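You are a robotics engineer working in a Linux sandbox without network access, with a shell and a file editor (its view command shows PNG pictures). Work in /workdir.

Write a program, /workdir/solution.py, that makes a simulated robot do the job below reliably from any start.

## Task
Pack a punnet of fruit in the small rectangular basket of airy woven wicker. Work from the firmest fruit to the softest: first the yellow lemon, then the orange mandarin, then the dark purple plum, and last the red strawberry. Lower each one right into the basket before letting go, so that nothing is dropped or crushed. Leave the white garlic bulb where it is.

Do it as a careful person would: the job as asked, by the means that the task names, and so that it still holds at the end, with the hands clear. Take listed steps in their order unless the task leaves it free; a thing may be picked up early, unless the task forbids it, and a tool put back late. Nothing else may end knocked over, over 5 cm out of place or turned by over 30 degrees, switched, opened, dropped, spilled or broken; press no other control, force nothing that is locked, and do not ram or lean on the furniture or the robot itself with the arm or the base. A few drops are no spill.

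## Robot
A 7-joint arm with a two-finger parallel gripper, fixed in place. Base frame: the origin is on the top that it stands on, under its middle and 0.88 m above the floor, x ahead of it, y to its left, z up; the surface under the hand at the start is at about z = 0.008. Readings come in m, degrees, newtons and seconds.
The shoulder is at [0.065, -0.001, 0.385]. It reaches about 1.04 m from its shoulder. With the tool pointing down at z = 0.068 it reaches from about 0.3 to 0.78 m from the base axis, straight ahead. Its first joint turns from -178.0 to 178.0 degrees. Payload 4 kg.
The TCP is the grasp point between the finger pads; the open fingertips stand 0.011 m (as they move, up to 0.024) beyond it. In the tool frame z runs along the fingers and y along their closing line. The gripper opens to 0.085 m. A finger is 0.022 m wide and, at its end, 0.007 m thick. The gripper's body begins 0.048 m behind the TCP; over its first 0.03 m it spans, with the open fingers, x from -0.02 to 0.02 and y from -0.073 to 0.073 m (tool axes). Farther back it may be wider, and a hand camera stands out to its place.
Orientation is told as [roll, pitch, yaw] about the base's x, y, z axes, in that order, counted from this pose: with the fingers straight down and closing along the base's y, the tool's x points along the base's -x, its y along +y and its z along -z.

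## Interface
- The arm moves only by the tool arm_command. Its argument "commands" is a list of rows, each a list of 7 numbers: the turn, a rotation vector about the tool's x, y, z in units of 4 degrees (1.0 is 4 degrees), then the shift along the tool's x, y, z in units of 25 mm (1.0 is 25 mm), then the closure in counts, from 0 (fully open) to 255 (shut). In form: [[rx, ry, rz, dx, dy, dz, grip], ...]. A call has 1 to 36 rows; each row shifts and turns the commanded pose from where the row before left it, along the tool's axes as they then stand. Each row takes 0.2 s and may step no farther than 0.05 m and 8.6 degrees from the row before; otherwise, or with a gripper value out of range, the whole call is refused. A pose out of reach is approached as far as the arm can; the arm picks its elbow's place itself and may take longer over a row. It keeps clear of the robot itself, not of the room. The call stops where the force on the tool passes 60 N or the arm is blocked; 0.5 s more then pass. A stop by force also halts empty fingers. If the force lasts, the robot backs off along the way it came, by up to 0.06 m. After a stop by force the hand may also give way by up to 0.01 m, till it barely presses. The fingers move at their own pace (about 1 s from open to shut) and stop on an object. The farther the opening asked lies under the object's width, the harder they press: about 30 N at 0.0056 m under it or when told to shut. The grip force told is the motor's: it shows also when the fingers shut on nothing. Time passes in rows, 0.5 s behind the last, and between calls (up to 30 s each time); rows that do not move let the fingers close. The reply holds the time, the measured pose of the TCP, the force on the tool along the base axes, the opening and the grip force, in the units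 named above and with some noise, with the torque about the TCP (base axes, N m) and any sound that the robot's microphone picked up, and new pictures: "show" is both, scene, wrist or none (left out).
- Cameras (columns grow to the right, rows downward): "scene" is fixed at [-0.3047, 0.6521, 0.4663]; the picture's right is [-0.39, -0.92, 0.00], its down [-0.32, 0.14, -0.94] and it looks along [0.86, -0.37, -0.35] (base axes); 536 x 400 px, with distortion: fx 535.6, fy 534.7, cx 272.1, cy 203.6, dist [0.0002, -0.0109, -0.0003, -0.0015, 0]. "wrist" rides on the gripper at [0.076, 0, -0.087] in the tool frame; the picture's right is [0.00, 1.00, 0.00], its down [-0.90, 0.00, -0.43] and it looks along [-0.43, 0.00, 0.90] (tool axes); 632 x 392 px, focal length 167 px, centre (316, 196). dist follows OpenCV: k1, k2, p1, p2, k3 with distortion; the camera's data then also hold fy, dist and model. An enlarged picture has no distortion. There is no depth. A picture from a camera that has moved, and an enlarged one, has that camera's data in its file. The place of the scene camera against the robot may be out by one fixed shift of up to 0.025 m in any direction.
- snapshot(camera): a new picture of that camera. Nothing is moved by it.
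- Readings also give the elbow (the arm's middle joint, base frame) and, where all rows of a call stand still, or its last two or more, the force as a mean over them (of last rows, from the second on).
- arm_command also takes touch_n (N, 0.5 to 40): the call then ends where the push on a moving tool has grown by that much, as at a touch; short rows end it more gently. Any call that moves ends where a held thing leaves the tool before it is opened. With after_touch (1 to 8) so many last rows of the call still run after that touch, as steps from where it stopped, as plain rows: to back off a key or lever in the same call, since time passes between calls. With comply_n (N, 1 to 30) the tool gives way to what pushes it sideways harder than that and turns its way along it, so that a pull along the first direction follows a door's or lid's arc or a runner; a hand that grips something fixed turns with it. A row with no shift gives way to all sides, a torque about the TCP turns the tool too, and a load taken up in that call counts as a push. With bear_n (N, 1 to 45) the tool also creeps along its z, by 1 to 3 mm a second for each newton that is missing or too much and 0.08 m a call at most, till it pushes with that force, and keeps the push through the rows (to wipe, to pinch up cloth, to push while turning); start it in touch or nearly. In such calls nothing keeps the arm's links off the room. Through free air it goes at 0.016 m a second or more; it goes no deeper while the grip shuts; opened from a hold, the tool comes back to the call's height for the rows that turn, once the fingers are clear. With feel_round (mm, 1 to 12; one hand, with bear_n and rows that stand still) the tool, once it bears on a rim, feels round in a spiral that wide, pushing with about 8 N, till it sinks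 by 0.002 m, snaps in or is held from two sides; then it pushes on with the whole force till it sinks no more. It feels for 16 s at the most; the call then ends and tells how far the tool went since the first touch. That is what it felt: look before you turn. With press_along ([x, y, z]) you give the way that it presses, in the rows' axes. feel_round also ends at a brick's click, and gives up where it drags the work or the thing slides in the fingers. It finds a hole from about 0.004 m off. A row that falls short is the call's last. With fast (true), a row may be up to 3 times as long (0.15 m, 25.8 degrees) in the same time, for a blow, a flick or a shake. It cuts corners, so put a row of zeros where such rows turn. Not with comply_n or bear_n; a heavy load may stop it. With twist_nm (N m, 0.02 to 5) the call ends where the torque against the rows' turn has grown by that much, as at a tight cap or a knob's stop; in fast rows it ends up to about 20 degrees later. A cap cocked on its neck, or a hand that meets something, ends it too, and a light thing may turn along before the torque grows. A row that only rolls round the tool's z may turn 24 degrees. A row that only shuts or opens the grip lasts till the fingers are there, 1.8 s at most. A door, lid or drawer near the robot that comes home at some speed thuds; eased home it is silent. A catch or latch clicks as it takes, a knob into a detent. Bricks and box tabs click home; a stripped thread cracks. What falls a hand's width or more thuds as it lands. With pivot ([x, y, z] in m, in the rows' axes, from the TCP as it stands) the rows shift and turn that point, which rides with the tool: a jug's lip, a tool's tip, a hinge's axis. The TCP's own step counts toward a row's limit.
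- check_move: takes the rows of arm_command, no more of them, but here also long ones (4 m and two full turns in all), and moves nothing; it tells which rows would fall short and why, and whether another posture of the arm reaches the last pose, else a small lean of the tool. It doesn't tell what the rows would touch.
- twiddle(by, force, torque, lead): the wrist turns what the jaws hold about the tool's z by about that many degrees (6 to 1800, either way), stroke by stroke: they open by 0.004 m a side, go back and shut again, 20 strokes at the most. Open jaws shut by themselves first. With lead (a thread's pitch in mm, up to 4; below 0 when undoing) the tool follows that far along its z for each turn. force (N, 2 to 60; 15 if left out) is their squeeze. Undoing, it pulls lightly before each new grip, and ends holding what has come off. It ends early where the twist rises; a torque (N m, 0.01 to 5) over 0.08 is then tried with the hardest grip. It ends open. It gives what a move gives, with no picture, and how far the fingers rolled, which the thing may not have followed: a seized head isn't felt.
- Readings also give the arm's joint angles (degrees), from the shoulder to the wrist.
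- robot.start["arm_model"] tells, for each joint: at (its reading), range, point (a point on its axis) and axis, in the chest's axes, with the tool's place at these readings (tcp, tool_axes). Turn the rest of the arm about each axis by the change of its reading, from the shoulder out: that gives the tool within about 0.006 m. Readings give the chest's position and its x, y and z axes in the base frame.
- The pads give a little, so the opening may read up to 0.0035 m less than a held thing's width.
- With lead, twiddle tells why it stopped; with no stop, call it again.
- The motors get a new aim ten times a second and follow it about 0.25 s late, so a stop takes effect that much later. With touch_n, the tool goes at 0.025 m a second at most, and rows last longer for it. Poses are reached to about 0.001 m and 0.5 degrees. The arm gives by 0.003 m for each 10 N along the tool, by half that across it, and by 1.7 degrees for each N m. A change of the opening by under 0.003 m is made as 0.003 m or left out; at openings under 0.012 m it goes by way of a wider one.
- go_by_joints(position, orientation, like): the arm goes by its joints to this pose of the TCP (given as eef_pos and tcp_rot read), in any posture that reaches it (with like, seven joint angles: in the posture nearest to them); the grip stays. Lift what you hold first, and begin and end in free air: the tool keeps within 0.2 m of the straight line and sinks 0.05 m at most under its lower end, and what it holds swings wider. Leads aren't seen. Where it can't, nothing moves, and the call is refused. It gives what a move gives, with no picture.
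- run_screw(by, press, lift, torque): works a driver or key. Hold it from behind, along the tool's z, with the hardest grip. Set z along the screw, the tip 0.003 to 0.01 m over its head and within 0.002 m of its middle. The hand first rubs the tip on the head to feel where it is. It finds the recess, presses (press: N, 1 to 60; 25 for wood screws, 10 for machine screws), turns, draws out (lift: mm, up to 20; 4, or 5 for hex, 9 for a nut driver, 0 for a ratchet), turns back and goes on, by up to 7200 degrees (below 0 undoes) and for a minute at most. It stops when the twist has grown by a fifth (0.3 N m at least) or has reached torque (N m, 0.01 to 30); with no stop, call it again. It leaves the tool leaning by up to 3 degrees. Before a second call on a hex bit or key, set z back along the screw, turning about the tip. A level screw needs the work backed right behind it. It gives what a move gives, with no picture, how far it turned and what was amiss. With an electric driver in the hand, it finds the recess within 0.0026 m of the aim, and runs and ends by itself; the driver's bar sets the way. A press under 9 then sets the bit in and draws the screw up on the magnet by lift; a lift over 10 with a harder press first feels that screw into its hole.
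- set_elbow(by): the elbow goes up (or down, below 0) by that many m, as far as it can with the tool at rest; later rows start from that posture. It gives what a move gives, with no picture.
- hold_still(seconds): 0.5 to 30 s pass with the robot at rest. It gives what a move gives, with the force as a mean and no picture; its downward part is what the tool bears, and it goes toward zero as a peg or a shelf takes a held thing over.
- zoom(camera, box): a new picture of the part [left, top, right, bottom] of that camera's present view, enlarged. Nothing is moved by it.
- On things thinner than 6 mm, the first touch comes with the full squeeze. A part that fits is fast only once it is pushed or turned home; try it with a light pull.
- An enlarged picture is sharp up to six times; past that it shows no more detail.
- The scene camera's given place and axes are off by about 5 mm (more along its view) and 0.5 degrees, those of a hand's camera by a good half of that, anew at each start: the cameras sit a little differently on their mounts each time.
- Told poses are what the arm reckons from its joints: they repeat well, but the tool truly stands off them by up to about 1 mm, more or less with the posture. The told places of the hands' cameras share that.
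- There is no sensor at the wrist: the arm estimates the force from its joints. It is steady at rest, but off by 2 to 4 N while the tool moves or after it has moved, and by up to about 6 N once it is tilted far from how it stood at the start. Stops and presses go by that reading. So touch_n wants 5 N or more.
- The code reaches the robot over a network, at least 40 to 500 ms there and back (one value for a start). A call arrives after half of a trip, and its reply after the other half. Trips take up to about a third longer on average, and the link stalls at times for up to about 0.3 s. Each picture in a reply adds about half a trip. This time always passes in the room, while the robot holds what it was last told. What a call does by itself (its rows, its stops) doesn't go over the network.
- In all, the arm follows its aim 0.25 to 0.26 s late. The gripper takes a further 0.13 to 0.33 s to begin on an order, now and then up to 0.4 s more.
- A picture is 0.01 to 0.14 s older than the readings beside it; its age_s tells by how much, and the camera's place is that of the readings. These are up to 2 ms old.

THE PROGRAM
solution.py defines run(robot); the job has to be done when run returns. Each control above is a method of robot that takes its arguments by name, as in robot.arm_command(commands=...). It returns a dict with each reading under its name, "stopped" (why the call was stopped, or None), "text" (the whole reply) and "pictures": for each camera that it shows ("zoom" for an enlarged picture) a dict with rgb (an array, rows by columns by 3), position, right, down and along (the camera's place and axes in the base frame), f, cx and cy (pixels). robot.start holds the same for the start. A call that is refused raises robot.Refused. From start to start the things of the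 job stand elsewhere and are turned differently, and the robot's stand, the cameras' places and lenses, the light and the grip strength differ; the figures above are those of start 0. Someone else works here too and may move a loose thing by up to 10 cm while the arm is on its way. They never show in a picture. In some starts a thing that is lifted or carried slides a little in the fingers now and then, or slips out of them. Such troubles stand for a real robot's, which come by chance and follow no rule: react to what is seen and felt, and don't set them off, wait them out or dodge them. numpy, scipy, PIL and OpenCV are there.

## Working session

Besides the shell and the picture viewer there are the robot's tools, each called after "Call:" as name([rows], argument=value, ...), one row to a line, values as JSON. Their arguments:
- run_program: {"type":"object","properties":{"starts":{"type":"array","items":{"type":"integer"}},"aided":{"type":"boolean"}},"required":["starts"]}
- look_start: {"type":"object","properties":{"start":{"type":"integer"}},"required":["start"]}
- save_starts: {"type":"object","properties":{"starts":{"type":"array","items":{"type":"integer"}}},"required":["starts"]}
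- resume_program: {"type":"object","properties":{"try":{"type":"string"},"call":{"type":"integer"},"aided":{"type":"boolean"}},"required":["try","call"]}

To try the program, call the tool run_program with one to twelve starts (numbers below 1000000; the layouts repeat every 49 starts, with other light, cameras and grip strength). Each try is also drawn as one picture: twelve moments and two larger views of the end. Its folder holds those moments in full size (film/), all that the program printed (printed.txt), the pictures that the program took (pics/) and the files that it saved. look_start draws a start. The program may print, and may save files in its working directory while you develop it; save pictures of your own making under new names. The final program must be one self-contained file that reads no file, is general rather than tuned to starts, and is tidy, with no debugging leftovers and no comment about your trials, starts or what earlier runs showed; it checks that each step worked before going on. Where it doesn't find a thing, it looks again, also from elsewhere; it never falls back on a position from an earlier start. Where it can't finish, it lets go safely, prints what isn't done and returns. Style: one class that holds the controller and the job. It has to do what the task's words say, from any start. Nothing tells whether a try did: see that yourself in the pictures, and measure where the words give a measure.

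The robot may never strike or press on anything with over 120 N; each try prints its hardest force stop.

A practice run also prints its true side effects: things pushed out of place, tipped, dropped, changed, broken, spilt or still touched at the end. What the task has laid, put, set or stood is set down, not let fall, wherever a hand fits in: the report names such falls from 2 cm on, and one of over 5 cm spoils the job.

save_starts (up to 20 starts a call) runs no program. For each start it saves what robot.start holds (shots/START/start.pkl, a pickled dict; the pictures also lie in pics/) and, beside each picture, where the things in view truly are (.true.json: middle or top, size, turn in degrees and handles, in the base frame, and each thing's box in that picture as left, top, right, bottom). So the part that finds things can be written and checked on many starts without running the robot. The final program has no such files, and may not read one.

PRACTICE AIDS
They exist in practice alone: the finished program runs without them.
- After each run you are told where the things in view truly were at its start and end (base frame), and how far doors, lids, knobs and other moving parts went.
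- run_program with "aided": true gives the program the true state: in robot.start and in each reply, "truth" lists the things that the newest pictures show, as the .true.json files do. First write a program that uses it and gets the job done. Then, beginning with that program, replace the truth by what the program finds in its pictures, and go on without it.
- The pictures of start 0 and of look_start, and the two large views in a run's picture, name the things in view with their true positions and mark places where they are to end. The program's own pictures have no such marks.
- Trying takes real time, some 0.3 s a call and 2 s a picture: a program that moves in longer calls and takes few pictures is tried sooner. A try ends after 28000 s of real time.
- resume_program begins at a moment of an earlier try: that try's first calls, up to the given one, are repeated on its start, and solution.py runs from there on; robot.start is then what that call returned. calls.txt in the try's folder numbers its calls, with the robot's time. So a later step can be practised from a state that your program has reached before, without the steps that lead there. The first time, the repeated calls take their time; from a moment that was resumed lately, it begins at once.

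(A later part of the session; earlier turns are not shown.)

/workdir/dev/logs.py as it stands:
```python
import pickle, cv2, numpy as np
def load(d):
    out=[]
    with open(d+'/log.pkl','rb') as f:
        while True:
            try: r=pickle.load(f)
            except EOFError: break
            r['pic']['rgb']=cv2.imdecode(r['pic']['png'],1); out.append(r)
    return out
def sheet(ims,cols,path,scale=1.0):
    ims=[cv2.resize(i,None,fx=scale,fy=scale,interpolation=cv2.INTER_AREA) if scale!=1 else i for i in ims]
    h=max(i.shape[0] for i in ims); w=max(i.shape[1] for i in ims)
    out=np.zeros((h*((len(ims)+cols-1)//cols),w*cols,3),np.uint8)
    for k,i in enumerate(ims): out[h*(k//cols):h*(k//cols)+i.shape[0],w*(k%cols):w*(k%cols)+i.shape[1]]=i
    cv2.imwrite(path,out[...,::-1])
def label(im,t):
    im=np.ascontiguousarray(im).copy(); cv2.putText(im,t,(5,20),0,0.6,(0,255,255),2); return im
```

```bash
cd /workdir; sed -n 800,1140p dev/prog.py; cat dev/probe.py; cat dev/off.py; cat dev/build.py
```

```text
    def see_hold(self):
        """Where the held fruit shows, in the tool frame; None if it doesn't."""
        guess = self.held_body()
        view = self.photograph(guess.centre + self.corners(FRUIT[self.held].radii[0] + 0.012))
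        body, _, sharpness = self.fit_fruit(view, self.held, guess, [0.005] * 3)
        return (body.centre - self.pose[:3]) @ self.axes(self.pose) if sharpness > 0.3 else None

    def track_slide(self):
        """Allow for the fruit having slid in the fingers; returns by how much it has."""
        shown = self.see_hold()
        if shown is None:
            return 0.0
        slide = (shown - self.shown_in_hand) * [1, 0, 1]
        if np.linalg.norm(slide) < 0.003:
            return 0.0
        self.in_hand = Body(self.in_hand.centre + slide, self.in_hand.axes)
        self.shown_in_hand = shown
        return np.linalg.norm(slide)

    # ------------------------------------------------------------------ finding the basket

    def weave_score(self, flat, step):
        """How much of a basket round each point is mottled as wicker is; lines don't count."""
        (xx, xy), (_, yy) = (np.gradient(slope) for slope in np.gradient(self.blur(flat, 0.003 / step)))
        lesser = np.abs(np.abs(xx + yy) - np.hypot(xx - yy, 2 * xy)) / 2 * (0.003 / step) ** 2
        mottle = np.nan_to_num(np.tanh(lesser / 0.025), nan=0.3).astype(np.float32)
        return cv2.blur(mottle, tuple(int(half / step) * 2 + 1 for half in BASKET_HALF[::-1]))

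    def rim_score(self, flat, step):
        """How well a rim round each point follows long edges with a plain band outside them."""
        strengths = []
        for axis, turn in ((0, 1), (1, -1)):
            slope = np.gradient(flat, axis=axis)
            run, side = (int(half / step) * 2 + 1
                         for half in (0.015, BASKET_HALF[1 - axis] - BASKET_CORNER))
            edge = np.tanh(np.abs(cv2.blur(np.nan_to_num(slope), (run, 1)[::turn])) / (200 * step))
            edge, unseen = (cv2.blur(self.blur(part, 0.001 / step), (side, 1)[::turn])
                            for part in (edge, np.isnan(slope).astype(np.float32)))
            rim, beyond = (round((BASKET_HALF[axis] + out) / step) for out in (-0.003, 0.004))
            strengths += [np.roll(edge + 0.2 * unseen, way * rim, axis)
                          - 0.3 * np.roll(edge, way * beyond, axis) for way in (-1, 1)]
        return np.mean(np.sqrt(np.maximum(strengths, 0.02)), axis=0) ** 2

    def match_basket(self, view, judge, guess, half, turn, step):
        """The basket within half of the guess's place and turn of its heading that scores best."""
        pixel = (view.origin[2] - BASKET_RIM) / view.focal
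        light = np.log(self.blur(view.rgb.mean(2), max(0.5 * step / pixel, 0.6)) + 12)
        light = self.uncovered(view, light)
        found = []
        for heading in guess[2] + np.linspace(-turn, turn, int(turn / step / 25) * 2 + 3):
            reach = np.abs(self.spin(heading)[:2, :2]).T @ (np.ones(2) * half) + BASKET_HALF + 0.01
            grid = self.level_grid(guess, reach, step, BASKET_RIM - 0.001, heading)
            score = judge(self.sample(light, self.project(view, grid)), step)
            score[np.any(np.abs(grid[..., :2] - guess[:2]) > half, axis=-1)] = 0
            best = np.unravel_index(np.argmax(score), score.shape)
            found.append((score[best], *grid[best][:2], heading))
        score, *basket = max(found)
        return np.array(basket), score

    def find_basket(self, view, guess, half, turn):
        """The basket in a picture, first by its weave and then by its rim, and its rim's score."""
        basket, woven = self.match_basket(view, self.weave_score, guess, half, turn, 0.003)
        basket, _ = self.match_basket(view, self.rim_score, basket, 0.05, 0.35, 0.001)
        basket, score = self.match_basket(view, self.rim_score, basket, 0.002, 0.02, 0.0005)
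        return basket, score * (woven > 0.38)

    def sight_basket(self):
        """A picture of the basket from here, and its place: the old one unless another fits better."""
        box = self.corners([*(BASKET_HALF + 0.03), BASKET_RIM / 2]) + UP * BASKET_RIM / 2
        view = self.without_load(self.photograph(self.from_basket_frame(box)))
        near, near_score = self.match_basket(view, self.rim_score, self.basket, 0.003, 0.02, 0.0005)
        far, far_score = self.find_basket(view, self.basket, 0.11, 0.6)
        if max(near_score, far_score) < 0.33:
            return view, None
        return view, far if far_score > 1.15 * near_score else near

    def set_basket(self, basket):
        """Note the basket's place; what is packed in it goes along."""
        if self.basket is not None:
            basket[2] -= np.pi * np.round((basket[2] - self.basket[2]) / np.pi)
            turn = self.spin(basket[2] - self.basket[2])
            for name in self.packed:
                body = self.fruit[name]
                centre = turn @ (body.centre - [*self.basket[:2], 0.0]) + [*basket[:2], 0.0]
                self.fruit[name] = Body(centre, turn @ body.axes)
        self.basket = basket

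    def notice_contents(self, view, names):
        """Update those of these fruits that show in the basket, and tell which ones do."""
        mouth = view._replace(covered=np.zeros_like(view.covered))
        rim = self.corners([*(BASKET_HALF - 0.007), 0.0]) + UP * BASKET_RIM
        self.cover(mouth, self.from_basket_frame(rim))
        view = view._replace(covered=view.covered | (1 - mouth.covered))
        return self.notice_fruit(view, names, self.basket, BASKET_HALF[0], BASKET_WALL)

    # ------------------------------------------------------------------ surveying the counter

    def notice_vessels(self, view):
        """Find the mug and the glass by their dark rims, and the mug's handle by its red."""
        for name, (radius, top) in VESSELS.items():
            grid = self.level_grid(COUNTER, COUNTER_HALF, 0.001, top)
            pixels = self.project(view, grid)
            flat = self.sample(self.uncovered(view, np.log(view.rgb.min(2) + 12)), pixels)
            flat = np.nan_to_num(flat, nan=np.nanmedian(flat))
            line = np.tanh(cv2.morphologyEx(flat, cv2.MORPH_BLACKHAT, np.ones((9, 9))) / 0.5)
            ring = np.abs(np.hypot(*np.mgrid[-50:51, -50:51]) - 1000 * radius + 1.5) < 1.5
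            score = cv2.filter2D(line, -1, ring.astype(np.float32) / ring.sum())
            centre = grid[np.unravel_index(np.argmax(score), score.shape)][:2]
            if score.max() < 0.48:
                continue
            self.posts[name] = Post(centre, radius + 0.003, top + 0.002)
            offsets = grid[..., :2] - centre
            red = self.sample(self.colour_map(view, "strawberry"), pixels) > 0.5
            handle = red & (np.abs(np.linalg.norm(offsets, axis=-1) - radius - 0.018) < 0.012)
            if name == "mug" and handle.sum() > 30:
                way = self.unit(np.median(offsets[handle], axis=0))
                self.posts["handle"] = Post(centre + (radius + 0.018) * way, 0.019, top)
            for post in self.posts.values():
                self.cover(view, self.corners([post.radius, post.radius, 0.0]) + [*post.centre, post.top])

    def survey(self, wanted):
        """Look over the counter, from place after place till the basket and these fruits are seen."""
        missing = {"basket", *wanted}
        for shift in SURVEY_SHIFTS:
            self.travel(SURVEY + [*shift, 0.0, 0.0, 0.0])
            counter = self.corners([*COUNTER_HALF + [0.0, 0.08], 0.0]) + [*COUNTER - [0.0, 0.08], 0.03]
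            view = self.without_load(self.photograph(counter))
            basket, score = self.find_basket(view, np.r_[COUNTER, 0.0], COUNTER_HALF, np.pi / 2)
            if "basket" in missing and score > 0.28:
                self.set_basket(basket)
                missing.remove("basket")
            if self.basket is None:
                continue
            unheld = [name for name in FRUIT if name != self.held]
            inside = self.notice_contents(view, unheld) if self.taken_from is not None else []
            box = self.corners([*BASKET_HALF, 0.0]) + UP * BASKET_RIM
            self.cover(view, self.from_basket_frame(box))
            if not any(shift):
                self.notice_vessels(view)
            loose = [name for name in unheld if name not in inside]
            missing -= {*inside, *self.notice_fruit(view, loose, COUNTER, COUNTER_HALF)}
            if not missing:
                break
        return missing

    # ------------------------------------------------------------------ the job

    def prepare(self):
        """Take the working posture, and calibrate the camera against the bright counter."""
        self.take_posture()
        self.set_opening(MAX_OPENING)
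        for shift in SURVEY_SHIFTS:
            self.arrive(self.raised(SURVEY + [*shift, 0.0, 0.0, 0.0], 0.24))
            if self.calibrate():
                return

    def hover(self, name, shunned):
        """Go over a fruit, with the fingers set for it; returns the pose to take it from."""
        grasp, opening = self.plan_grasp(name, shunned)
        self.opening = min(opening, MAX_OPENING)
        self.travel(self.raised(grasp, self.hover_height(name)))
        return grasp

    def pick(self, name, shunned):
        """Come down on a fruit in stages, looking anew at each, and lift it."""
        kind, outlines = FRUIT[name], []
        grasp = self.hover(name, shunned)
        loose = [other for other in FRUIT if other not in self.packed]
        expected = self.fruit[name].centre
        self.notice_fruit(self.photograph(), loose, expected, 0.13)
        if np.linalg.norm(self.fruit[name].centre - expected) > 0.02:
            grasp = self.hover(name, shunned)
        for _ in range(3):
            self.look_at_fruit(name, outlines)
            before, grasp = grasp, self.hover(name, shunned)
            if abs(self.wrap(grasp[5] - before[5])) < 0.3:
                break

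        for back in (kind.radii[2] + kind.depth + 0.012, 0.0, 0.0, 0.0):
            if back:
                self.arrive(self.backed(grasp, back))
            elif not self.feel_down(grasp, 0.005):
                shunned.append(grasp)
                raise RuntimeError(f"the fingers met something beside the {name}")
            moved = self.look_at_fruit(name, outlines)
            if moved > 0.008:
                raise RuntimeError(f"the {name} has moved")
            grasp = self.grasp_poses(name, grasp[None, 3:])[0]
            if not back and np.linalg.norm(self.off_by(grasp)[:3]) < 0.0025:
                break

        body, axes = self.fruit[name], self.axes(self.pose)
        if not self.squeeze(name, self.measured_width(name, outlines[-1])):
            shunned.append(grasp)
            self.set_opening(self.opening + 0.018)
            raise RuntimeError(f"the fingers closed beside the {name}")
        del self.fruit[name]
        self.held, self.taken_from = name, self.pose
        self.in_hand = Body((body.centre - self.pose[:3]) @ axes * [1, 0, 1], axes.T @ body.axes)
        shown = self.see_hold()
        self.shown_in_hand = self.in_hand.centre if shown is None else shown
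        stopped = self.move(self.raised(self.pose, self.travel_height()), 0.015)
        if stopped:
            raise RuntimeError(f"the arm was stopped: {stopped}")

    def view_basket(self, names):
        """Go over the basket, following it if it was moved; tells which of these fruits lie in it."""
        for _ in range(5):
            self.keep_elbow_out()
            self.travel(self.plan_basket_view())
            view, basket = self.sight_basket()
            if basket is None:
                self.survey([])
                continue
            moved = np.linalg.norm(basket[:2] - self.basket[:2])
            self.set_basket(basket)
            if moved < 0.008:
                return self.notice_contents(view, names)
        raise RuntimeError("the basket was not found at rest")

    def place(self):
        """Lower the held fruit onto the basket's floor and let go."""
        name = self.held
        self.view_basket(self.packed)
        if self.slot_signs is None:
            ahead = self.spin(self.basket[2])[0]
            self.slot_signs = (1 if ahead[0] < 0 else -1, 1 if ahead[1] > 0 else -1)
        self.track_slide()
        release, _ = self.plan_release()
        self.arrive(self.raised(release, self.travel_height()))
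        _, basket = self.sight_basket()
        if basket is None or np.linalg.norm(basket[:2] - self.basket[:2]) > 0.005:
            raise RuntimeError("the basket has moved")
        if self.track_slide():
            release, _ = self.plan_release()
            self.arrive(self.raised(release, self.travel_height()))

        if self.feel_down(self.backed(release, 0.012), 0.005):
            self.feel_down(self.backed(self.pose, -self.gap_below()), 0.002)
        if self.gap_below() > 0.015:
            raise RuntimeError(f"the {name} met something on its way down")
        self.let_go()

    def held_body(self):
        axes = self.axes(self.pose)
        return Body(self.pose[:3] + axes @ self.in_hand.centre, axes @ self.in_hand.axes)

    def gap_below(self, ground=BASKET_WALL):
        """How far the hand can go along the fingers till the fruit or a fingertip is down."""
        body = self.held_body()
        tips = self.placed_points(self.pose[None], self.hand_points(self.opening))[0, :, 2].min()
        lowest = min(body.centre[2] - self.half_height(self.held, body.axes), tips - 0.001)
        return (lowest - ground) / -self.axes(self.pose)[2, 2]

    def let_go(self):
        self.fruit[self.held] = self.held_body()
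        opening, self.held = self.release_opening(), None
        self.set_opening(opening)
        if self.state["grasp_force"] > 1.0:
            self.set_opening(opening + 0.004)
        self.move(self.backed(self.pose, 0.03), 0.008)
        self.withdraw()

    def withdraw(self):
        """Draw the hand back along the fingers till it is above everything."""
        if self.pose[2] < self.travel_height() - 0.003:
            self.move(self.raised(self.pose, self.travel_height()), 0.02)

    def put_back(self):
        """Set the held fruit down where it was taken from."""
        self.travel(self.raised(self.taken_from, self.travel_height()))
        self.feel_down(self.backed(self.pose, -self.gap_below(BOARD_Z)), 0.004)
        self.let_go()

    def locate(self, name):
        """Find a fruit that has got away: from where the hand is, or else from high up."""
        view = self.photograph()
        if name in self.notice_contents(view, self.packed + [name]):
            return
        self.cover(view, self.from_basket_frame(self.corners([*BASKET_HALF, 0.0]) + UP * BASKET_RIM))
        loose = [other for other in FRUIT if other not in self.packed]
        if name not in self.notice_fruit(view, loose, self.pose, 0.2) and name in self.survey([name]):
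            raise LookupError(f"the {name} is nowhere to be seen")

    def pack(self, name):
        """Get one fruit into the basket, starting afresh after each setback."""
        shunned = []
        for _ in range(10):
            try:
                self.withdraw()
                if not self.held and name not in self.fruit:
                    self.locate(name)
                if self.held or not self.inside_basket(self.fruit[name].centre):
                    if not self.held:
                        self.pick(name, shunned)
                    self.place()
                if name not in self.view_basket(self.packed + [name]):
                    self.survey([name])
                if self.inside_basket(self.fruit[name].centre):
                    self.packed.append(name)
                    return
            except (RuntimeError, self.robot.Refused) as setback:
                print(f"{name}: {setback}")
        raise RuntimeError(f"the {name} could not be packed")

    def stand_clear(self):
        self.withdraw()
        if self.held:
            self.put_back()
        self.travel(np.r_[SURVEY[:2], 0.2, 0.0, 0.0, self.pose[5]])

    def run(self):
        troubles = (RuntimeError, LookupError, self.robot.Refused)
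        try:
            self.prepare()
            if "basket" in self.survey(FRUIT):
                raise LookupError("the basket is nowhere to be seen")
            for name in FRUIT:
                self.pack(name)
        except troubles as trouble:
            print(f"Stopped: {trouble}")
        try:
            self.stand_clear()
        except troubles as trouble:
            print(f"The hand is not clear: {trouble}")
        left = [name for name in FRUIT if name not in self.packed]
        print(f"Not packed: {', '.join(left)}" if left else "All four fruits are in the basket.")


def run(robot):
    PunnetPacker(robot).run()
import pickle as _pk
class _Probe(PunnetPacker):
    """Development only: logs pictures and compares estimates with the truth when it is given."""
    truth = {}
    def view_of(self, picture):
        import sys
        if hasattr(self, "tool_view"):
            self.truth = {t["name"]: t for t in self.robot.last.get("truth", [])}
            p = dict(picture); p["png"] = cv2.imencode(".png", p.pop("rgb"))[1]
            with open("log.pkl", "ab") as f:
                _pk.dump(dict(tag=sys._getframe(2).f_code.co_name, pic=p, truth=list(self.truth.values()), pose=self.pose, held=self.held, in_hand=self.in_hand and tuple(self.in_hand), opening=self.opening,
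                              mount=self.mount_error.copy(), basket=self.basket, fruit={k: tuple(v) for k, v in self.fruit.items()}, packed=list(self.packed),
                              state={k: v for k, v in self.state.items() if k not in ("pictures", "text", "truth")}), f)
        return super().view_of(picture)
    def note(self, *a):
        with open("trace.txt", "a") as f: print("   ##", *a, file=f)
    def err(self, name, centre):
        t = self.truth.get(name)
        return None if t is None else ((centre - t["centre"][:len(centre)]) * 1000).round(1).tolist()
    def calibrate(self):
        r = super().calibrate(); self.note("cal", r, (self.mount_error * 1000).round(1)); return r
    def survey(self, wanted):
        r = super().survey(wanted); self.note("survey", r, self.basket, self.posts, {n: self.err(n, b.centre) for n, b in self.fruit.items()}); return r
    def look_at_fruit(self, name, outlines):
        r = super().look_at_fruit(name, outlines); b = self.fruit[name]; t = self.truth.get(name)
        self.note("look", name, round(1000 * r, 1), self.err(name, b.centre), t and round((np.degrees(np.arctan2(b.axes[1, 0], b.axes[0, 0])) - t["yaw"] + 90) % 180 - 90)); return r
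    def squeeze(self, name, width):
        r = super().squeeze(name, width); self.note("squeeze", name, round(1000 * width, 1), self.state["grip_width"], self.state["grasp_force"]); return r
    def track_slide(self):
        r = super().track_slide(); self.note("hold", self.held, round(1000 * r, 1), self.err(self.held, self.held_body().centre), self.state["grasp_force"])
        if r: print("slid", self.held, round(1000 * r, 1), self.err(self.held, self.held_body().centre))
        return r
    def view_basket(self, names):
        r = super().view_basket(names); self.note("basket", self.err("condiment basket", self.basket[:2]), {n: self.err(n, self.fruit[n].centre) if n in r else "UNSEEN" for n in names})
        if len(r) < len(names): print("unseen", set(names) - set(r), self.held)
        return r
    def plan_release(self):
        r = super().plan_release(); self.note("room", self.held, round(1000 * r[1], 1))
        if r[1] < 0.002: print("tight", self.held, round(1000 * r[1], 1))
        return r

class _Traced:
    def __init__(self, robot):
        self._robot, self.start, self.Refused, self._n = robot, robot.start, robot.Refused, 0
    def __getattr__(self, name):
        def call(**o):
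            self._n += 1
            s = self.last = getattr(self._robot, name)(**o)
            rows = o.get("commands")
            arg = {k: v for k, v in o.items() if k != "commands"}
            with open("trace.txt", "a") as f:
                if "eef_pos" in s:
                    extra = [l for l in s["text"].split("\n") if not l.startswith(("time", "eef", "tcp", "force", "wrist_t", "grip_w", "grasp_f", "joint", "elbow", "chest"))]
                    print(self._n, s["time"], name[:4], (len(rows), rows[-1][6]) if rows else "", arg, s["eef_pos"], s["tcp_rot"], "j7", s["joint angles"][6], "F", s["force"], "w", s["grip_width"], s["grasp_force"], extra, file=f)
                else:
                    print(self._n, name, arg, file=f)
            return s
        return call

def run(robot):
    _Probe(_Traced(robot)).run()
import sys,glob,pickle,types,time; sys.path.insert(0,'/workdir/dev')
from logs import *
src=open('/workdir/dev/prog.py').read()
M=types.ModuleType('sol'); exec(compile(src,'/workdir/dev/prog.py','exec'),M.__dict__)
dirs=sorted(glob.glob('/workdir/runs/022_*')+glob.glob('/workdir/runs/011_*')+['/workdir/runs/009_start0'])
class Fake:
    Refused=ValueError
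    def __init__(s,start): s.start=start
    def zoom(s,**k): return {'pictures':{'zoom':s.pic}}
    def snapshot(s,**k): return {'pictures':{'wrist':s.pic}}
ST=pickle.load(open('/workdir/shots/0/start.pkl','rb'))
def packer(L=None):
    P=M.PunnetPacker(Fake(ST)); return P
def at(P,r):
    P.state=r['state']; P.robot.pic=r['pic']; P.held=r['held']; P.opening=r['opening']
    P.in_hand=r['in_hand'] and M.Body(*r['in_hand'])
    if 'mount' in r:
        P.mount_error=r['mount'].copy(); P.basket=r['basket']; P.fruit={k:M.Body(*v) for k,v in r['fruit'].items()}; P.packed=list(r['packed'])
    return P.view_of(r['pic'])
def truth(r): return {t['name']:t for t in r['truth']}
def yaw(b): return np.degrees(np.arctan2(b.axes[1,0],b.axes[0,0]))
def w90(a): return (a+90)%180-90
def gam(a): return (255*(np.clip(a,0,255)/255.)**.55).astype(np.uint8)
np.set_printoptions(suppress=True,linewidth=200,precision=1)
import sys
s=open('/workdir/dev/prog.py').read()
for extra in sys.argv[1:]: s+='\n\n'+open(extra).read()
open('/workdir/solution.py','w').write(s)
```

```bash
cd /workdir; python3 dev/build.py dev/probe.py; ls runs | tail -14; grep -h '##' runs/024_start64/trace.txt | cut -c1-220 | head -60
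```

```text
023_start49
023_start62
024_start50
024_start51
024_start52
024_start53
024_start55
024_start56
024_start58
024_start59
024_start60
024_start63
024_start64
024_start65
   ## cal True [ 1.8  1.4 -3.4]
   ## survey set() [ 0.6635      0.1195     -1.57079633] {'mug': Post(centre=array([0.611, 0.41 ]), radius=0.039, top=0.11), 'handle': Post(centre=array([0.63311788, 0.36073745]), radius=0.019, top=0.108), 'glass': Post(
   ## look lemon 0.5 [1.7, -2.5, -0.1] -2
   ## look lemon 0.4 [1.6, -2.3, -0.2] -2
   ## look lemon 1.2 [1.4, -2.1, -0.1] -2
   ## squeeze lemon 58.4 0.0548 11.4
   ## basket [1.0, -0.0] {}
   ## hold lemon 0.0 [-2.4, 0.2, -0.7] 11.7
   ## room lemon 5.9
   ## hold lemon 0.0 [-2.1, -1.3, -0.7] 11.2
   ## basket [1.5, -0.0] {'lemon': [-3.2, 0.3, -1.0]}
   ## look mandarin 0.9 [0.6, 0.1, 0.2] -33
   ## look mandarin 0.7 [0.2, -0.3, 0.6] -33
   ## look mandarin 1.4 [-0.1, -0.9, 0.9] 87
   ## squeeze mandarin 62.0 0.0584 11.0
   ## basket [1.0, -0.0] {'lemon': [-3.0, 0.1, -1.0]}
   ## hold mandarin 0.0 [-0.6, -1.5, 0.4] 10.7
   ## room mandarin 7.9
   ## hold mandarin 0.0 [-0.5, -0.9, 0.1] 11.0
   ## basket [2.0, -0.0] {'lemon': [-2.9, 0.1, -1.0], 'mandarin': [-0.2, 0.3, -0.0]}
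   ## look plum 0.1 [0.6, -1.0, -0.6] -14
   ## look plum 0.7 [0.8, -0.7, -0.6] -16
   ## look plum 0.8 [0.8, -0.5, -0.5] -17
   ## look plum 1.0 [0.8, -0.4, -0.2] -20
   ## squeeze plum 48.0 0.0432 8.2
   ## basket [1.5, -0.0] {'lemon': [-3.1, 0.2, -1.0], 'mandarin': [-0.2, 0.3, -0.0]}
   ## hold plum 0.0 [-0.9, -0.5, 0.8] 8.3
   ## room plum 6.1
   ## hold plum 0.0 [-0.7, -0.5, -0.6] 7.8
   ## basket [2.0, -0.0] {'lemon': [-2.9, 0.2, -1.0], 'mandarin': [-0.0, 0.4, -0.0], 'plum': [-1.3, 0.4, 0.4]}
   ## look strawberry 0.1 [0.1, 0.7, 0.5] -6
   ## look strawberry 0.3 [0.0, 0.8, 0.5] -7
   ## look strawberry 0.6 [-0.0, 0.9, 0.5] -7
   ## squeeze strawberry 26.1 0.0252 12.2
   ## basket [1.5, -0.0] {'lemon': [-3.1, 0.1, -1.0], 'mandarin': [-0.2, 0.2, -0.0], 'plum': [-1.4, 0.3, 0.4]}
   ## hold strawberry 0.0 [0.7, -0.3, 0.1] 12.3
   ## room strawberry 4.4
   ## hold strawberry 0.0 [1.6, 0.8, -0.6] 12.0
   ## basket [2.0, -0.0] {'lemon': [-3.0, 0.2, -1.0], 'mandarin': [-0.3, 0.2, -0.0], 'plum': [-1.6, 0.2, 0.5], 'strawberry': 'UNSEEN'}
   ## survey set() [ 0.66346087  0.11984923 -1.5709965 ] {'mug': Post(centre=array([0.611, 0.41 ]), radius=0.039, top=0.11), 'handle': Post(centre=array([0.63311788, 0.36073745]), radius=0.019, top=0.108), 'glass': Post(
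```

Call:
run_program(starts=[54,57,61,66,67,68,98,99,100,101,102,103], aided=true)

```text
start 54: the program ran to its end; ended at 162 s after 117 calls; force stops 0; side effects: none; picture: runs/025_start54/film.png
truly, at the start (base frame, m): lemon middle [0.314, 0.611, 0.036], turned -127.0 degrees; condiment basket middle [0.484, 0.196, 0.035], turned 3.0 degrees; mandarin middle [0.381, 0.388, 0.031], turned -167.0 degrees; plum middle [0.481, 0.415, 0.035], turned 126.0 degrees; strawberry middle [0.535, 0.664, 0.021], turned 61.0 degrees; red mug middle [0.619, 0.395, 0.058], turned -60.0 degrees; garlic middle [0.3, 0.23, 0.023], turned -90.0 degrees
truly, at the end (base frame, m): lemon middle [0.549, 0.203, 0.032], turned 100.0 degrees; condiment basket middle [0.484, 0.196, 0.035], turned 3.0 degrees; mandarin middle [0.416, 0.204, 0.027], turned 171.0 degrees; plum middle [0.483, 0.173, 0.031], turned 130.0 degrees; strawberry middle [0.484, 0.221, 0.017], turned -82.0 degrees; red mug middle [0.619, 0.395, 0.058], turned -60.0 degrees; garlic middle [0.3, 0.23, 0.023], turned -90.0 degrees; small glass middle [0.62, 0.5, 0.036], turned -90.0 degrees
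All four fruits are in the basket.

start 57: the program ran to its end; ended at 166 s after 121 calls; force stops 0; side effects: none; picture: runs/025_start57/film.png
truly, at the start (base frame, m): lemon middle [0.24, 0.487, 0.036], turned 87.0 degrees; condiment basket middle [0.536, 0.166, 0.035], turned 19.0 degrees; mandarin middle [0.429, 0.673, 0.031], turned 36.0 degrees; plum middle [0.42, 0.488, 0.035], turned 36.0 degrees; strawberry middle [0.535, 0.547, 0.021], turned 80.0 degrees; red mug middle [0.619, 0.395, 0.058], turned -60.0 degrees; garlic middle [0.3, 0.23, 0.023], turned -90.0 degrees; small glass middle [0.62, 0.5, 0.036], turned -90.0 degrees
truly, at the end (base frame, m): lemon middle [0.597, 0.188, 0.032], turned 114.0 degrees; condiment basket middle [0.536, 0.166, 0.035], turned 19.0 degrees; mandarin middle [0.468, 0.16, 0.027], turned -91.0 degrees; plum middle [0.542, 0.144, 0.031], turned -49.0 degrees; strawberry middle [0.531, 0.191, 0.017], turned -40.0 degrees; red mug middle [0.619, 0.395, 0.058], turned -60.0 degrees; garlic middle [0.3, 0.23, 0.023], turned -90.0 degrees; small glass middle [0.62, 0.5, 0.036], turned -90.0 degrees
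truly, parts that move: toaster lever slides from 0 (shut) to 76 (open) mm: -0 at the start, -0 to -0 on the way, -0 at the end
All four fruits are in the basket.

start 61: the program ran to its end; ended at 189 s after 127 calls; force stops 0; side effects: none; picture: runs/025_start61/film.png
truly, at the start (base frame, m): lemon middle [0.338, 0.538, 0.036], turned -163.0 degrees; condiment basket middle [0.662, 0.12, 0.035], turned -90.0 degrees; mandarin middle [0.477, 0.626, 0.031], turned 72.0 degrees; plum middle [0.387, 0.429, 0.035], turned -106.0 degrees; strawberry middle [0.258, 0.413, 0.021], turned -46.0 degrees; garlic middle [0.3, 0.23, 0.023], turned -90.0 degrees; red mug middle [0.619, 0.395, 0.058], turned -60.0 degrees; small glass middle [0.62, 0.5, 0.036], turned -90.0 degrees
truly, at the end (base frame, m): lemon middle [0.668, 0.052, 0.032], turned 7.0 degrees; condiment basket middle [0.662, 0.12, 0.035], turned -90.0 degrees; mandarin middle [0.647, 0.186, 0.027], turned 6.0 degrees; plum middle [0.687, 0.125, 0.031], turned 179.0 degrees; strawberry middle [0.643, 0.116, 0.017], turned -72.0 degrees; red mug middle [0.619, 0.395, 0.058], turned -60.0 degrees; garlic middle [0.3, 0.23, 0.023], turned -90.0 degrees; small glass middle [0.62, 0.5, 0.036], turned -90.0 degrees
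truly, parts that move: tap spout turns from -10 (shut) to 70 (open) degrees: 0 at the start, 0 to 0 on the way, 0 at the end; corner drawer slides from 0 (shut) to 288 (open) mm: 0 at the start, 0 to 0 on the way, 0 at the end
strawberry: the strawberry is not where it was
All four fruits are in the basket.

start 66: the program ran to its end; ended at 31 s after 15 calls; force stops 0; side effects: none; picture: runs/025_start66/film.png
truly, at the start (base frame, m): lemon middle [0.424, 0.382, 0.036], turned 146.0 degrees; condiment basket middle [0.479, 0.202, 0.035], turned 4.0 degrees; mandarin middle [0.315, 0.587, 0.031], turned -152.0 degrees; plum middle [0.311, 0.367, 0.035], turned 62.0 degrees; strawberry middle [0.554, 0.581, 0.021], turned -46.0 degrees; garlic middle [0.3, 0.23, 0.023], turned -90.0 degrees
truly, at the end (base frame, m): lemon middle [0.424, 0.382, 0.036], turned 146.0 degrees; condiment basket middle [0.479, 0.202, 0.035], turned 4.0 degrees; mandarin middle [0.315, 0.587, 0.031], turned -152.0 degrees; plum middle [0.311, 0.367, 0.035], turned 62.0 degrees; strawberry middle [0.554, 0.581, 0.021], turned -46.0 degrees; red mug middle [0.619, 0.395, 0.058], turned -60.0 degrees; garlic middle [0.3, 0.23, 0.023], turned -90.0 degrees; small glass middle [0.62, 0.5, 0.036], turned -90.0 degrees
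Stopped: the basket is nowhere to be seen
Not packed: lemon, mandarin, plum, strawberry

start 67: the program ran to its end; ended at 184 s after 135 calls; force stops 0; side effects: none; picture: runs/025_start67/film.png
truly, at the start (base frame, m): lemon middle [0.246, 0.467, 0.036], turned -63.0 degrees; condiment basket middle [0.662, 0.12, 0.035], turned -90.0 degrees; mandarin middle [0.569, 0.613, 0.031], turned -134.0 degrees; plum middle [0.388, 0.426, 0.035], turned 160.0 degrees; strawberry middle [0.275, 0.633, 0.021], turned 10.0 degrees; garlic middle [0.3, 0.23, 0.023], turned -90.0 degrees
truly, at the end (base frame, m): lemon middle [0.664, 0.05, 0.033], turned -177.0 degrees; condiment basket middle [0.662, 0.12, 0.035], turned -90.0 degrees; mandarin middle [0.644, 0.188, 0.027], turned 163.0 degrees; plum middle [0.676, 0.127, 0.03], turned 21.0 degrees; strawberry middle [0.631, 0.118, 0.017], turned -49.0 degrees; red mug middle [0.619, 0.395, 0.058], turned -60.0 degrees; garlic middle [0.3, 0.23, 0.023], turned -90.0 degrees; small glass middle [0.62, 0.5, 0.036], turned -90.0 degrees
truly, parts that move: tap lever turns from 0 (shut) to 28 (open) degrees: -0 at the start, -0 to -0 on the way, -0 at the end
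strawberry: the strawberry is not where it was
unseen {'strawberry'} None
All four fruits are in the basket.

start 68: the program ran to its end; ended at 206 s after 137 calls; force stops 0; side effects: none; picture: runs/025_start68/film.png
truly, at the start (base frame, m): lemon middle [0.457, 0.346, 0.036], turned 58.0 degrees; condiment basket middle [0.662, 0.12, 0.035], turned -90.0 degrees; mandarin middle [0.518, 0.526, 0.031], turned 23.0 degrees; plum middle [0.32, 0.52, 0.035], turned -169.0 degrees; strawberry middle [0.391, 0.57, 0.021], turned 82.0 degrees; garlic middle [0.3, 0.23, 0.023], turned -90.0 degrees
truly, at the end (base frame, m): lemon middle [0.664, 0.05, 0.033], turned -177.0 degrees; condiment basket middle [0.662, 0.12, 0.035], turned -90.0 degrees; mandarin middle [0.651, 0.191, 0.027], turned -131.0 degrees; plum middle [0.661, 0.138, 0.029], turned 70.0 degrees; strawberry middle [0.629, 0.102, 0.017], turned 30.0 degrees; red mug middle [0.619, 0.395, 0.058], turned -60.0 degrees; garlic middle [0.3, 0.23, 0.023], turned -90.0 degrees; small glass middle [0.62, 0.5, 0.036], turned -90.0 degrees
strawberry: the strawberry is not where it was
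tight strawberry -3.2
unseen {'strawberry'} None
All four fruits are in the basket.

start 98: the program ran to its end; ended at 174 s after 122 calls; force stops 0; side effects: none; picture: runs/025_start98/film.png
truly, at the start (base frame, m): lemon middle [0.405, 0.503, 0.036], turned 131.0 degrees; condiment basket middle [0.565, 0.173, 0.035], turned -157.0 degrees; mandarin middle [0.435, 0.642, 0.031], turned 16.0 degrees; plum middle [0.287, 0.554, 0.035], turned 84.0 degrees; strawberry middle [0.318, 0.356, 0.021], turned 24.0 degrees; toaster middle [0.379, -0.163, 0.125], turned -40.0 degrees; garlic middle [0.3, 0.23, 0.023], turned -90.0 degrees; toaster board middle [0.365, -0.18, 0.015], turned -130.0 degrees
truly, at the end (base frame, m): lemon middle [0.624, 0.203, 0.032], turned 118.0 degrees; condiment basket middle [0.565, 0.173, 0.035], turned -157.0 degrees; mandarin middle [0.498, 0.16, 0.027], turned -112.0 degrees; plum middle [0.57, 0.149, 0.031], turned -42.0 degrees; strawberry middle [0.559, 0.195, 0.017], turned 14.0 degrees; red mug middle [0.619, 0.395, 0.058], turned -60.0 degrees; garlic middle [0.3, 0.23, 0.023], turned -90.0 degrees; small glass middle [0.62, 0.5, 0.036], turned -90.0 degrees
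truly, parts that move: tap spout turns from -10 (shut) to 70 (open) degrees: 0 at the start, 0 to 0 on the way, 0 at the end
All four fruits are in the basket.

start 99: the program ran to its end; ended at 212 s after 128 calls; force stops 0; side effects: none; picture: runs/025_start99/film.png
truly, at the start (base frame, m): lemon middle [0.331, 0.469, 0.036], turned 3.0 degrees; condiment basket middle [0.662, 0.12, 0.035], turned -90.0 degrees; mandarin middle [0.244, 0.639, 0.031], turned 114.0 degrees; plum middle [0.356, 0.326, 0.035], turned -63.0 degrees; strawberry middle [0.484, 0.678, 0.021], turned 30.0 degrees; garlic middle [0.3, 0.23, 0.023], turned -90.0 degrees
truly, at the end (base frame, m): lemon middle [0.664, 0.05, 0.033], turned -176.0 degrees; condiment basket middle [0.662, 0.12, 0.035], turned -90.0 degrees; mandarin middle [0.65, 0.189, 0.027], turned 34.0 degrees; plum middle [0.687, 0.125, 0.031], turned -177.0 degrees; strawberry middle [0.645, 0.121, 0.017], turned 150.0 degrees; red mug middle [0.619, 0.395, 0.058], turned -60.0 degrees; garlic middle [0.3, 0.23, 0.023], turned -90.0 degrees; small glass middle [0.62, 0.5, 0.036], turned -90.0 degrees
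truly, parts that move: tap spout turns from -10 (shut) to 70 (open) degrees: 0 at the start, 0 to 0 on the way, 0 at the end
All four fruits are in the basket.

start 100: the program ran to its end; ended at 164 s after 121 calls; force stops 0; side effects: none; picture: runs/025_start100/film.png
truly, at the start (base frame, m): lemon middle [0.243, 0.49, 0.036], turned 72.0 degrees; condiment basket middle [0.541, 0.145, 0.035], turned 5.0 degrees; mandarin middle [0.427, 0.614, 0.031], turned 161.0 degrees; plum middle [0.403, 0.524, 0.035], turned -153.0 degrees; strawberry middle [0.304, 0.357, 0.021], turned -94.0 degrees; garlic middle [0.3, 0.23, 0.023], turned -90.0 degrees; red mug middle [0.619, 0.395, 0.058], turned -60.0 degrees; small glass middle [0.62, 0.5, 0.036], turned -90.0 degrees
truly, at the end (base frame, m): lemon middle [0.617, 0.148, 0.032], turned -86.0 degrees; condiment basket middle [0.541, 0.145, 0.035], turned 5.0 degrees; mandarin middle [0.472, 0.15, 0.027], turned 92.0 degrees; plum middle [0.54, 0.122, 0.031], turned 130.0 degrees; strawberry middle [0.544, 0.168, 0.017], turned -114.0 degrees; red mug middle [0.619, 0.395, 0.058], turned -60.0 degrees; garlic middle [0.3, 0.23, 0.023], turned -90.0 degrees; small glass middle [0.62, 0.5, 0.036], turned -90.0 degrees
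All four fruits are in the basket.

start 101: the program ran to its end; ended at 182 s after 126 calls; force stops 0; side effects: none; picture: runs/025_start101/film.png
truly, at the start (base frame, m): lemon middle [0.408, 0.467, 0.036], turned -58.0 degrees; condiment basket middle [0.528, 0.171, 0.035], turned -27.0 degrees; mandarin middle [0.578, 0.671, 0.031], turned 12.0 degrees; plum middle [0.291, 0.474, 0.035], turned -45.0 degrees; strawberry middle [0.32, 0.405, 0.021], turned -41.0 degrees; toaster lever middle [0.359, -0.187, 0.157], slid to -0.0 (shut 0.0, open 0.076); toaster middle [0.379, -0.163, 0.125], turned -40.0 degrees; garlic middle [0.3, 0.23, 0.023], turned -90.0 degrees; toaster board middle [0.365, -0.18, 0.015], turned -130.0 degrees
truly, at the end (base frame, m): lemon middle [0.587, 0.137, 0.033], turned -115.0 degrees; condiment basket middle [0.528, 0.171, 0.035], turned -28.0 degrees; mandarin middle [0.467, 0.196, 0.027], turned -160.0 degrees; plum middle [0.535, 0.194, 0.031], turned -144.0 degrees; strawberry middle [0.518, 0.151, 0.017], turned -56.0 degrees; red mug middle [0.619, 0.395, 0.058], turned -60.0 degrees; garlic middle [0.3, 0.23, 0.023], turned -90.0 degrees; small glass middle [0.62, 0.5, 0.036], turned -90.0 degrees
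truly, parts that move: toaster lever slides from 0 (shut) to 76 (open) mm: -0 at the start, -0 to -0 on the way, -0 at the end; tap lever turns from 0 (shut) to 28 (open) degrees: -0 at the start, -0 to -0 on the way, -0 at the end; tap spout turns from -10 (shut) to 70 (open) degrees: 0 at the start, 0 to 0 on the way, 0 at the end
All four fruits are in the basket.

start 102: the program ran to its end; ended at 194 s after 119 calls; force stops 0; side effects: none; picture: runs/025_start102/film.png
truly, at the start (base frame, m): lemon middle [0.509, 0.359, 0.036], turned -98.0 degrees; condiment basket middle [0.574, 0.15, 0.035], turned -170.0 degrees; mandarin middle [0.432, 0.608, 0.031], turned -128.0 degrees; plum middle [0.258, 0.417, 0.035], turned -33.0 degrees; strawberry middle [0.41, 0.348, 0.021], turned -39.0 degrees; garlic middle [0.3, 0.23, 0.023], turned -90.0 degrees
truly, at the end (base frame, m): lemon middle [0.646, 0.16, 0.033], turned -78.0 degrees; condiment basket middle [0.574, 0.15, 0.035], turned -170.0 degrees; mandarin middle [0.509, 0.153, 0.027], turned 162.0 degrees; plum middle [0.573, 0.13, 0.031], turned -79.0 degrees; strawberry middle [0.579, 0.18, 0.017], turned -70.0 degrees; red mug middle [0.619, 0.395, 0.058], turned -60.0 degrees; small glass middle [0.62, 0.5, 0.036], turned -90.0 degrees; garlic middle [0.3, 0.23, 0.023], turned -90.0 degrees
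All four fruits are in the basket.

start 103: the program ran to its end; ended at 212 s after 121 calls; force stops 0; side effects: none; picture: runs/025_start103/film.png
truly, at the start (base frame, m): lemon middle [0.314, 0.611, 0.036], turned -127.0 degrees; condiment basket middle [0.484, 0.196, 0.035], turned 3.0 degrees; mandarin middle [0.381, 0.388, 0.031], turned -167.0 degrees; plum middle [0.481, 0.415, 0.035], turned 126.0 degrees; strawberry middle [0.535, 0.664, 0.021], turned 61.0 degrees; toaster lever middle [0.359, -0.187, 0.157], slid to -0.0 (shut 0.0, open 0.076); garlic middle [0.3, 0.23, 0.023], turned -90.0 degrees; toaster middle [0.379, -0.163, 0.125], turned -40.0 degrees
truly, at the end (base frame, m): lemon middle [0.548, 0.203, 0.032], turned 101.0 degrees; condiment basket middle [0.484, 0.196, 0.035], turned 3.0 degrees; mandarin middle [0.414, 0.206, 0.027], turned 173.0 degrees; plum middle [0.479, 0.174, 0.031], turned 125.0 degrees; strawberry middle [0.483, 0.224, 0.017], turned -81.0 degrees; red mug middle [0.619, 0.395, 0.058], turned -60.0 degrees; garlic middle [0.3, 0.23, 0.023], turned -90.0 degrees; small glass middle [0.62, 0.5, 0.036], turned -90.0 degrees
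truly, parts that move: toaster lever slides from 0 (shut) to 76 (open) mm: -0 at the start, -0 to -0 on the way, -0 at the end
All four fruits are in the basket.
```

```bash
cd /workdir; cut -c1-260 runs/025_start66/trace.txt; cat dev/logs.py; ls runs/025_start66 runs/025_start66/pics
```

```text
1 2.5 arm_ (9, 0.0) {} [0.2704, 0.4298, 0.3196] [-0.2, 0.2, -64.9] j7 56.4 F [0.0, 0.6, -1.9] w 0.0853 0.0 []
2 6.5 go_b  {'position': [0.45, 0.37, 0.38], 'orientation': [0.0, 0.0, 180.0], 'like': [77.0, 53.0, 86.0, 67.0, -53.0, 101.0, -8.0]} [0.4501, 0.3702, 0.3799] [-0.2, -0.2, 180.0] j7 -9.1 F [0.5, -0.4, -1.8] w 0.0853 0.0 []
3 7.3 arm_ (1, 0) {} [0.45, 0.3701, 0.38] [-0.2, -0.2, -180.0] j7 -9.1 F [0.5, -0.4, -1.8] w 0.0853 0.1 ['mean force: [0.56, -0.42, -1.85]']
4 8.8 arm_ (5, 0.0) {} [0.4515, 0.3694, 0.2395] [0.1, 0.2, -180.0] j7 -1.9 F [-0.4, -0.5, -0.5] w 0.0853 0.0 []
5 9.6 arm_ (1, 0.0) {} [0.4492, 0.3699, 0.2401] [0.1, 0.2, -180.0] j7 -2.0 F [-0.8, -1.3, -1.7] w 0.0853 0.0 []
6 zoom {'camera': 'wrist', 'box': [213, 201, 416, 300]}
   ## cal True [ 3.5  3.  -0. ]
7 12.7 arm_ (11, 0.0) {} [0.45, 0.3698, 0.3804] [-0.1, -0.3, -180.0] j7 -9.2 F [0.7, -0.5, -0.4] w 0.0853 0.1 []
8 zoom {'camera': 'wrist', 'box': [74, 0, 591, 242]}
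9 17.9 arm_ (18, 0.0) {} [0.3403, 0.3898, 0.3502] [0.1, 0.1, -179.9] j7 -12.9 F [-0.3, -0.6, -0.2] w 0.0853 0.1 []
10 zoom {'camera': 'wrist', 'box': [13, 0, 632, 221]}
11 23.0 arm_ (19, 0.0) {} [0.4508, 0.5404, 0.2995] [0.1, 0.1, -179.9] j7 -35.6 F [0.3, -1.1, -1.6] w 0.0853 0.1 []
12 zoom {'camera': 'wrist', 'box': [120, 0, 632, 263]}
13 26.8 arm_ (13, 0.0) {} [0.3498, 0.5504, 0.2808] [-0.1, 0.1, 180.0] j7 -33.3 F [0.2, 0.0, -1.3] w 0.0853 0.0 []
14 zoom {'camera': 'wrist', 'box': [66, 0, 632, 240]}
   ## survey {'mandarin', 'basket', 'strawberry', 'plum', 'lemon'} None {} {}
15 30.8 arm_ (12, 0.0) {} [0.4491, 0.3697, 0.1996] [-0.1, 0.0, 180.0] j7 0.0 F [1.4, 0.8, -0.6] w 0.0853 0.1 []
import pickle, cv2, numpy as np
def load(d):
    out=[]
    with open(d+'/log.pkl','rb') as f:
        while True:
            try: r=pickle.load(f)
            except EOFError: break
            r['pic']['rgb']=cv2.imdecode(r['pic']['png'],1); out.append(r)
    return out
def sheet(ims,cols,path,scale=1.0):
    ims=[cv2.resize(i,None,fx=scale,fy=scale,interpolation=cv2.INTER_AREA) if scale!=1 else i for i in ims]
    h=max(i.shape[0] for i in ims); w=max(i.shape[1] for i in ims)
    out=np.zeros((h*((len(ims)+cols-1)//cols),w*cols,3),np.uint8)
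    for k,i in enumerate(ims): out[h*(k//cols):h*(k//cols)+i.shape[0],w*(k%cols):w*(k%cols)+i.shape[1]]=i
    cv2.imwrite(path,out[...,::-1])
def label(im,t):
    im=np.ascontiguousarray(im).copy(); cv2.putText(im,t,(5,20),0,0.6,(0,255,255),2); return im
runs/025_start66:
calls.txt
film
film.png
log.pkl
pics
printed.txt
solution.py
trace.txt

runs/025_start66/pics:
000_scene.json
000_scene.png
000_wrist.json
000_wrist.png
007_zoom.json
007_zoom.png
010_zoom.json
010_zoom.png
013_zoom.json
013_zoom.png
016_zoom.json
016_zoom.png
018_zoom.json
018_zoom.png
```

```bash
cd /workdir; grep -n '##' runs/025_start68/trace.txt | cut -c1-200 | sed -n 18,60p
```

```text
74:   ## room mandarin 8.0
78:   ## hold mandarin 0.0 [-0.9, 0.9, 0.2] 13.8
86:   ## basket [1.5, 0.4] {'lemon': [-3.0, 1.0, -1.0], 'mandarin': [0.5, 1.0, 0.0]}
91:   ## look plum 0.3 [0.7, 0.5, -0.6] -42
95:   ## look plum 0.0 [0.7, 0.5, -0.6] -43
98:   ## look plum 0.6 [0.7, 0.6, -0.4] -40
102:   ## squeeze plum 48.9 0.0439 9.9
107:   ## basket [0.5, -0.1] {'lemon': [-3.7, 0.8, -1.0], 'mandarin': [0.4, 0.6, 0.0]}
109:   ## hold plum 0.0 [0.7, 0.2, 0.4] 9.6
110:   ## room plum 7.0
114:   ## hold plum 0.0 [0.4, 0.1, 0.1] 10.3
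123:   ## basket [2.0, 0.9] {'lemon': [-3.2, 1.2, -1.0], 'mandarin': [1.0, 1.6, 0.0], 'plum': [3.6, 1.1, 1.5]}
128:   ## look strawberry 0.3 [-0.6, -0.7, 0.5] -6
132:   ## look strawberry 0.4 [-0.5, -0.6, 0.6] -6
140:   ## look strawberry 0.3 [-1.1, -0.6, 0.5] -7
144:   ## look strawberry 0.3 [-1.1, -0.7, 0.6] -6
147:   ## look strawberry 0.2 [-1.1, -0.7, 0.7] -4
151:   ## squeeze strawberry 26.8 0.0247 14.2
157:   ## basket [0.5, -0.6] {'lemon': [-4.4, 0.3, -1.0], 'mandarin': [0.0, 0.2, 0.0], 'plum': [2.4, 0.9, 1.5]}
159:   ## hold strawberry 0.0 [-0.5, 0.4, 0.4] 14.9
160:   ## room strawberry -3.2
165:   ## hold strawberry 0.0 [-1.4, 0.1, 0.2] 14.6
173:   ## basket [1.5, 0.4] {'lemon': [-3.2, 1.0, -1.0], 'mandarin': [0.1, 2.1, 0.0], 'plum': [2.6, -0.3, 1.5], 'strawberry': 'UNSEEN'}
177:   ## survey set() [0.663      0.1175     1.57079633] {'mug': Post(centre=array([0.61 , 0.407]), radius=0.039, top=0.11), 'handle': Post(centre=array([0.63211788, 0.35773745]), radius=0.019, top=0
```

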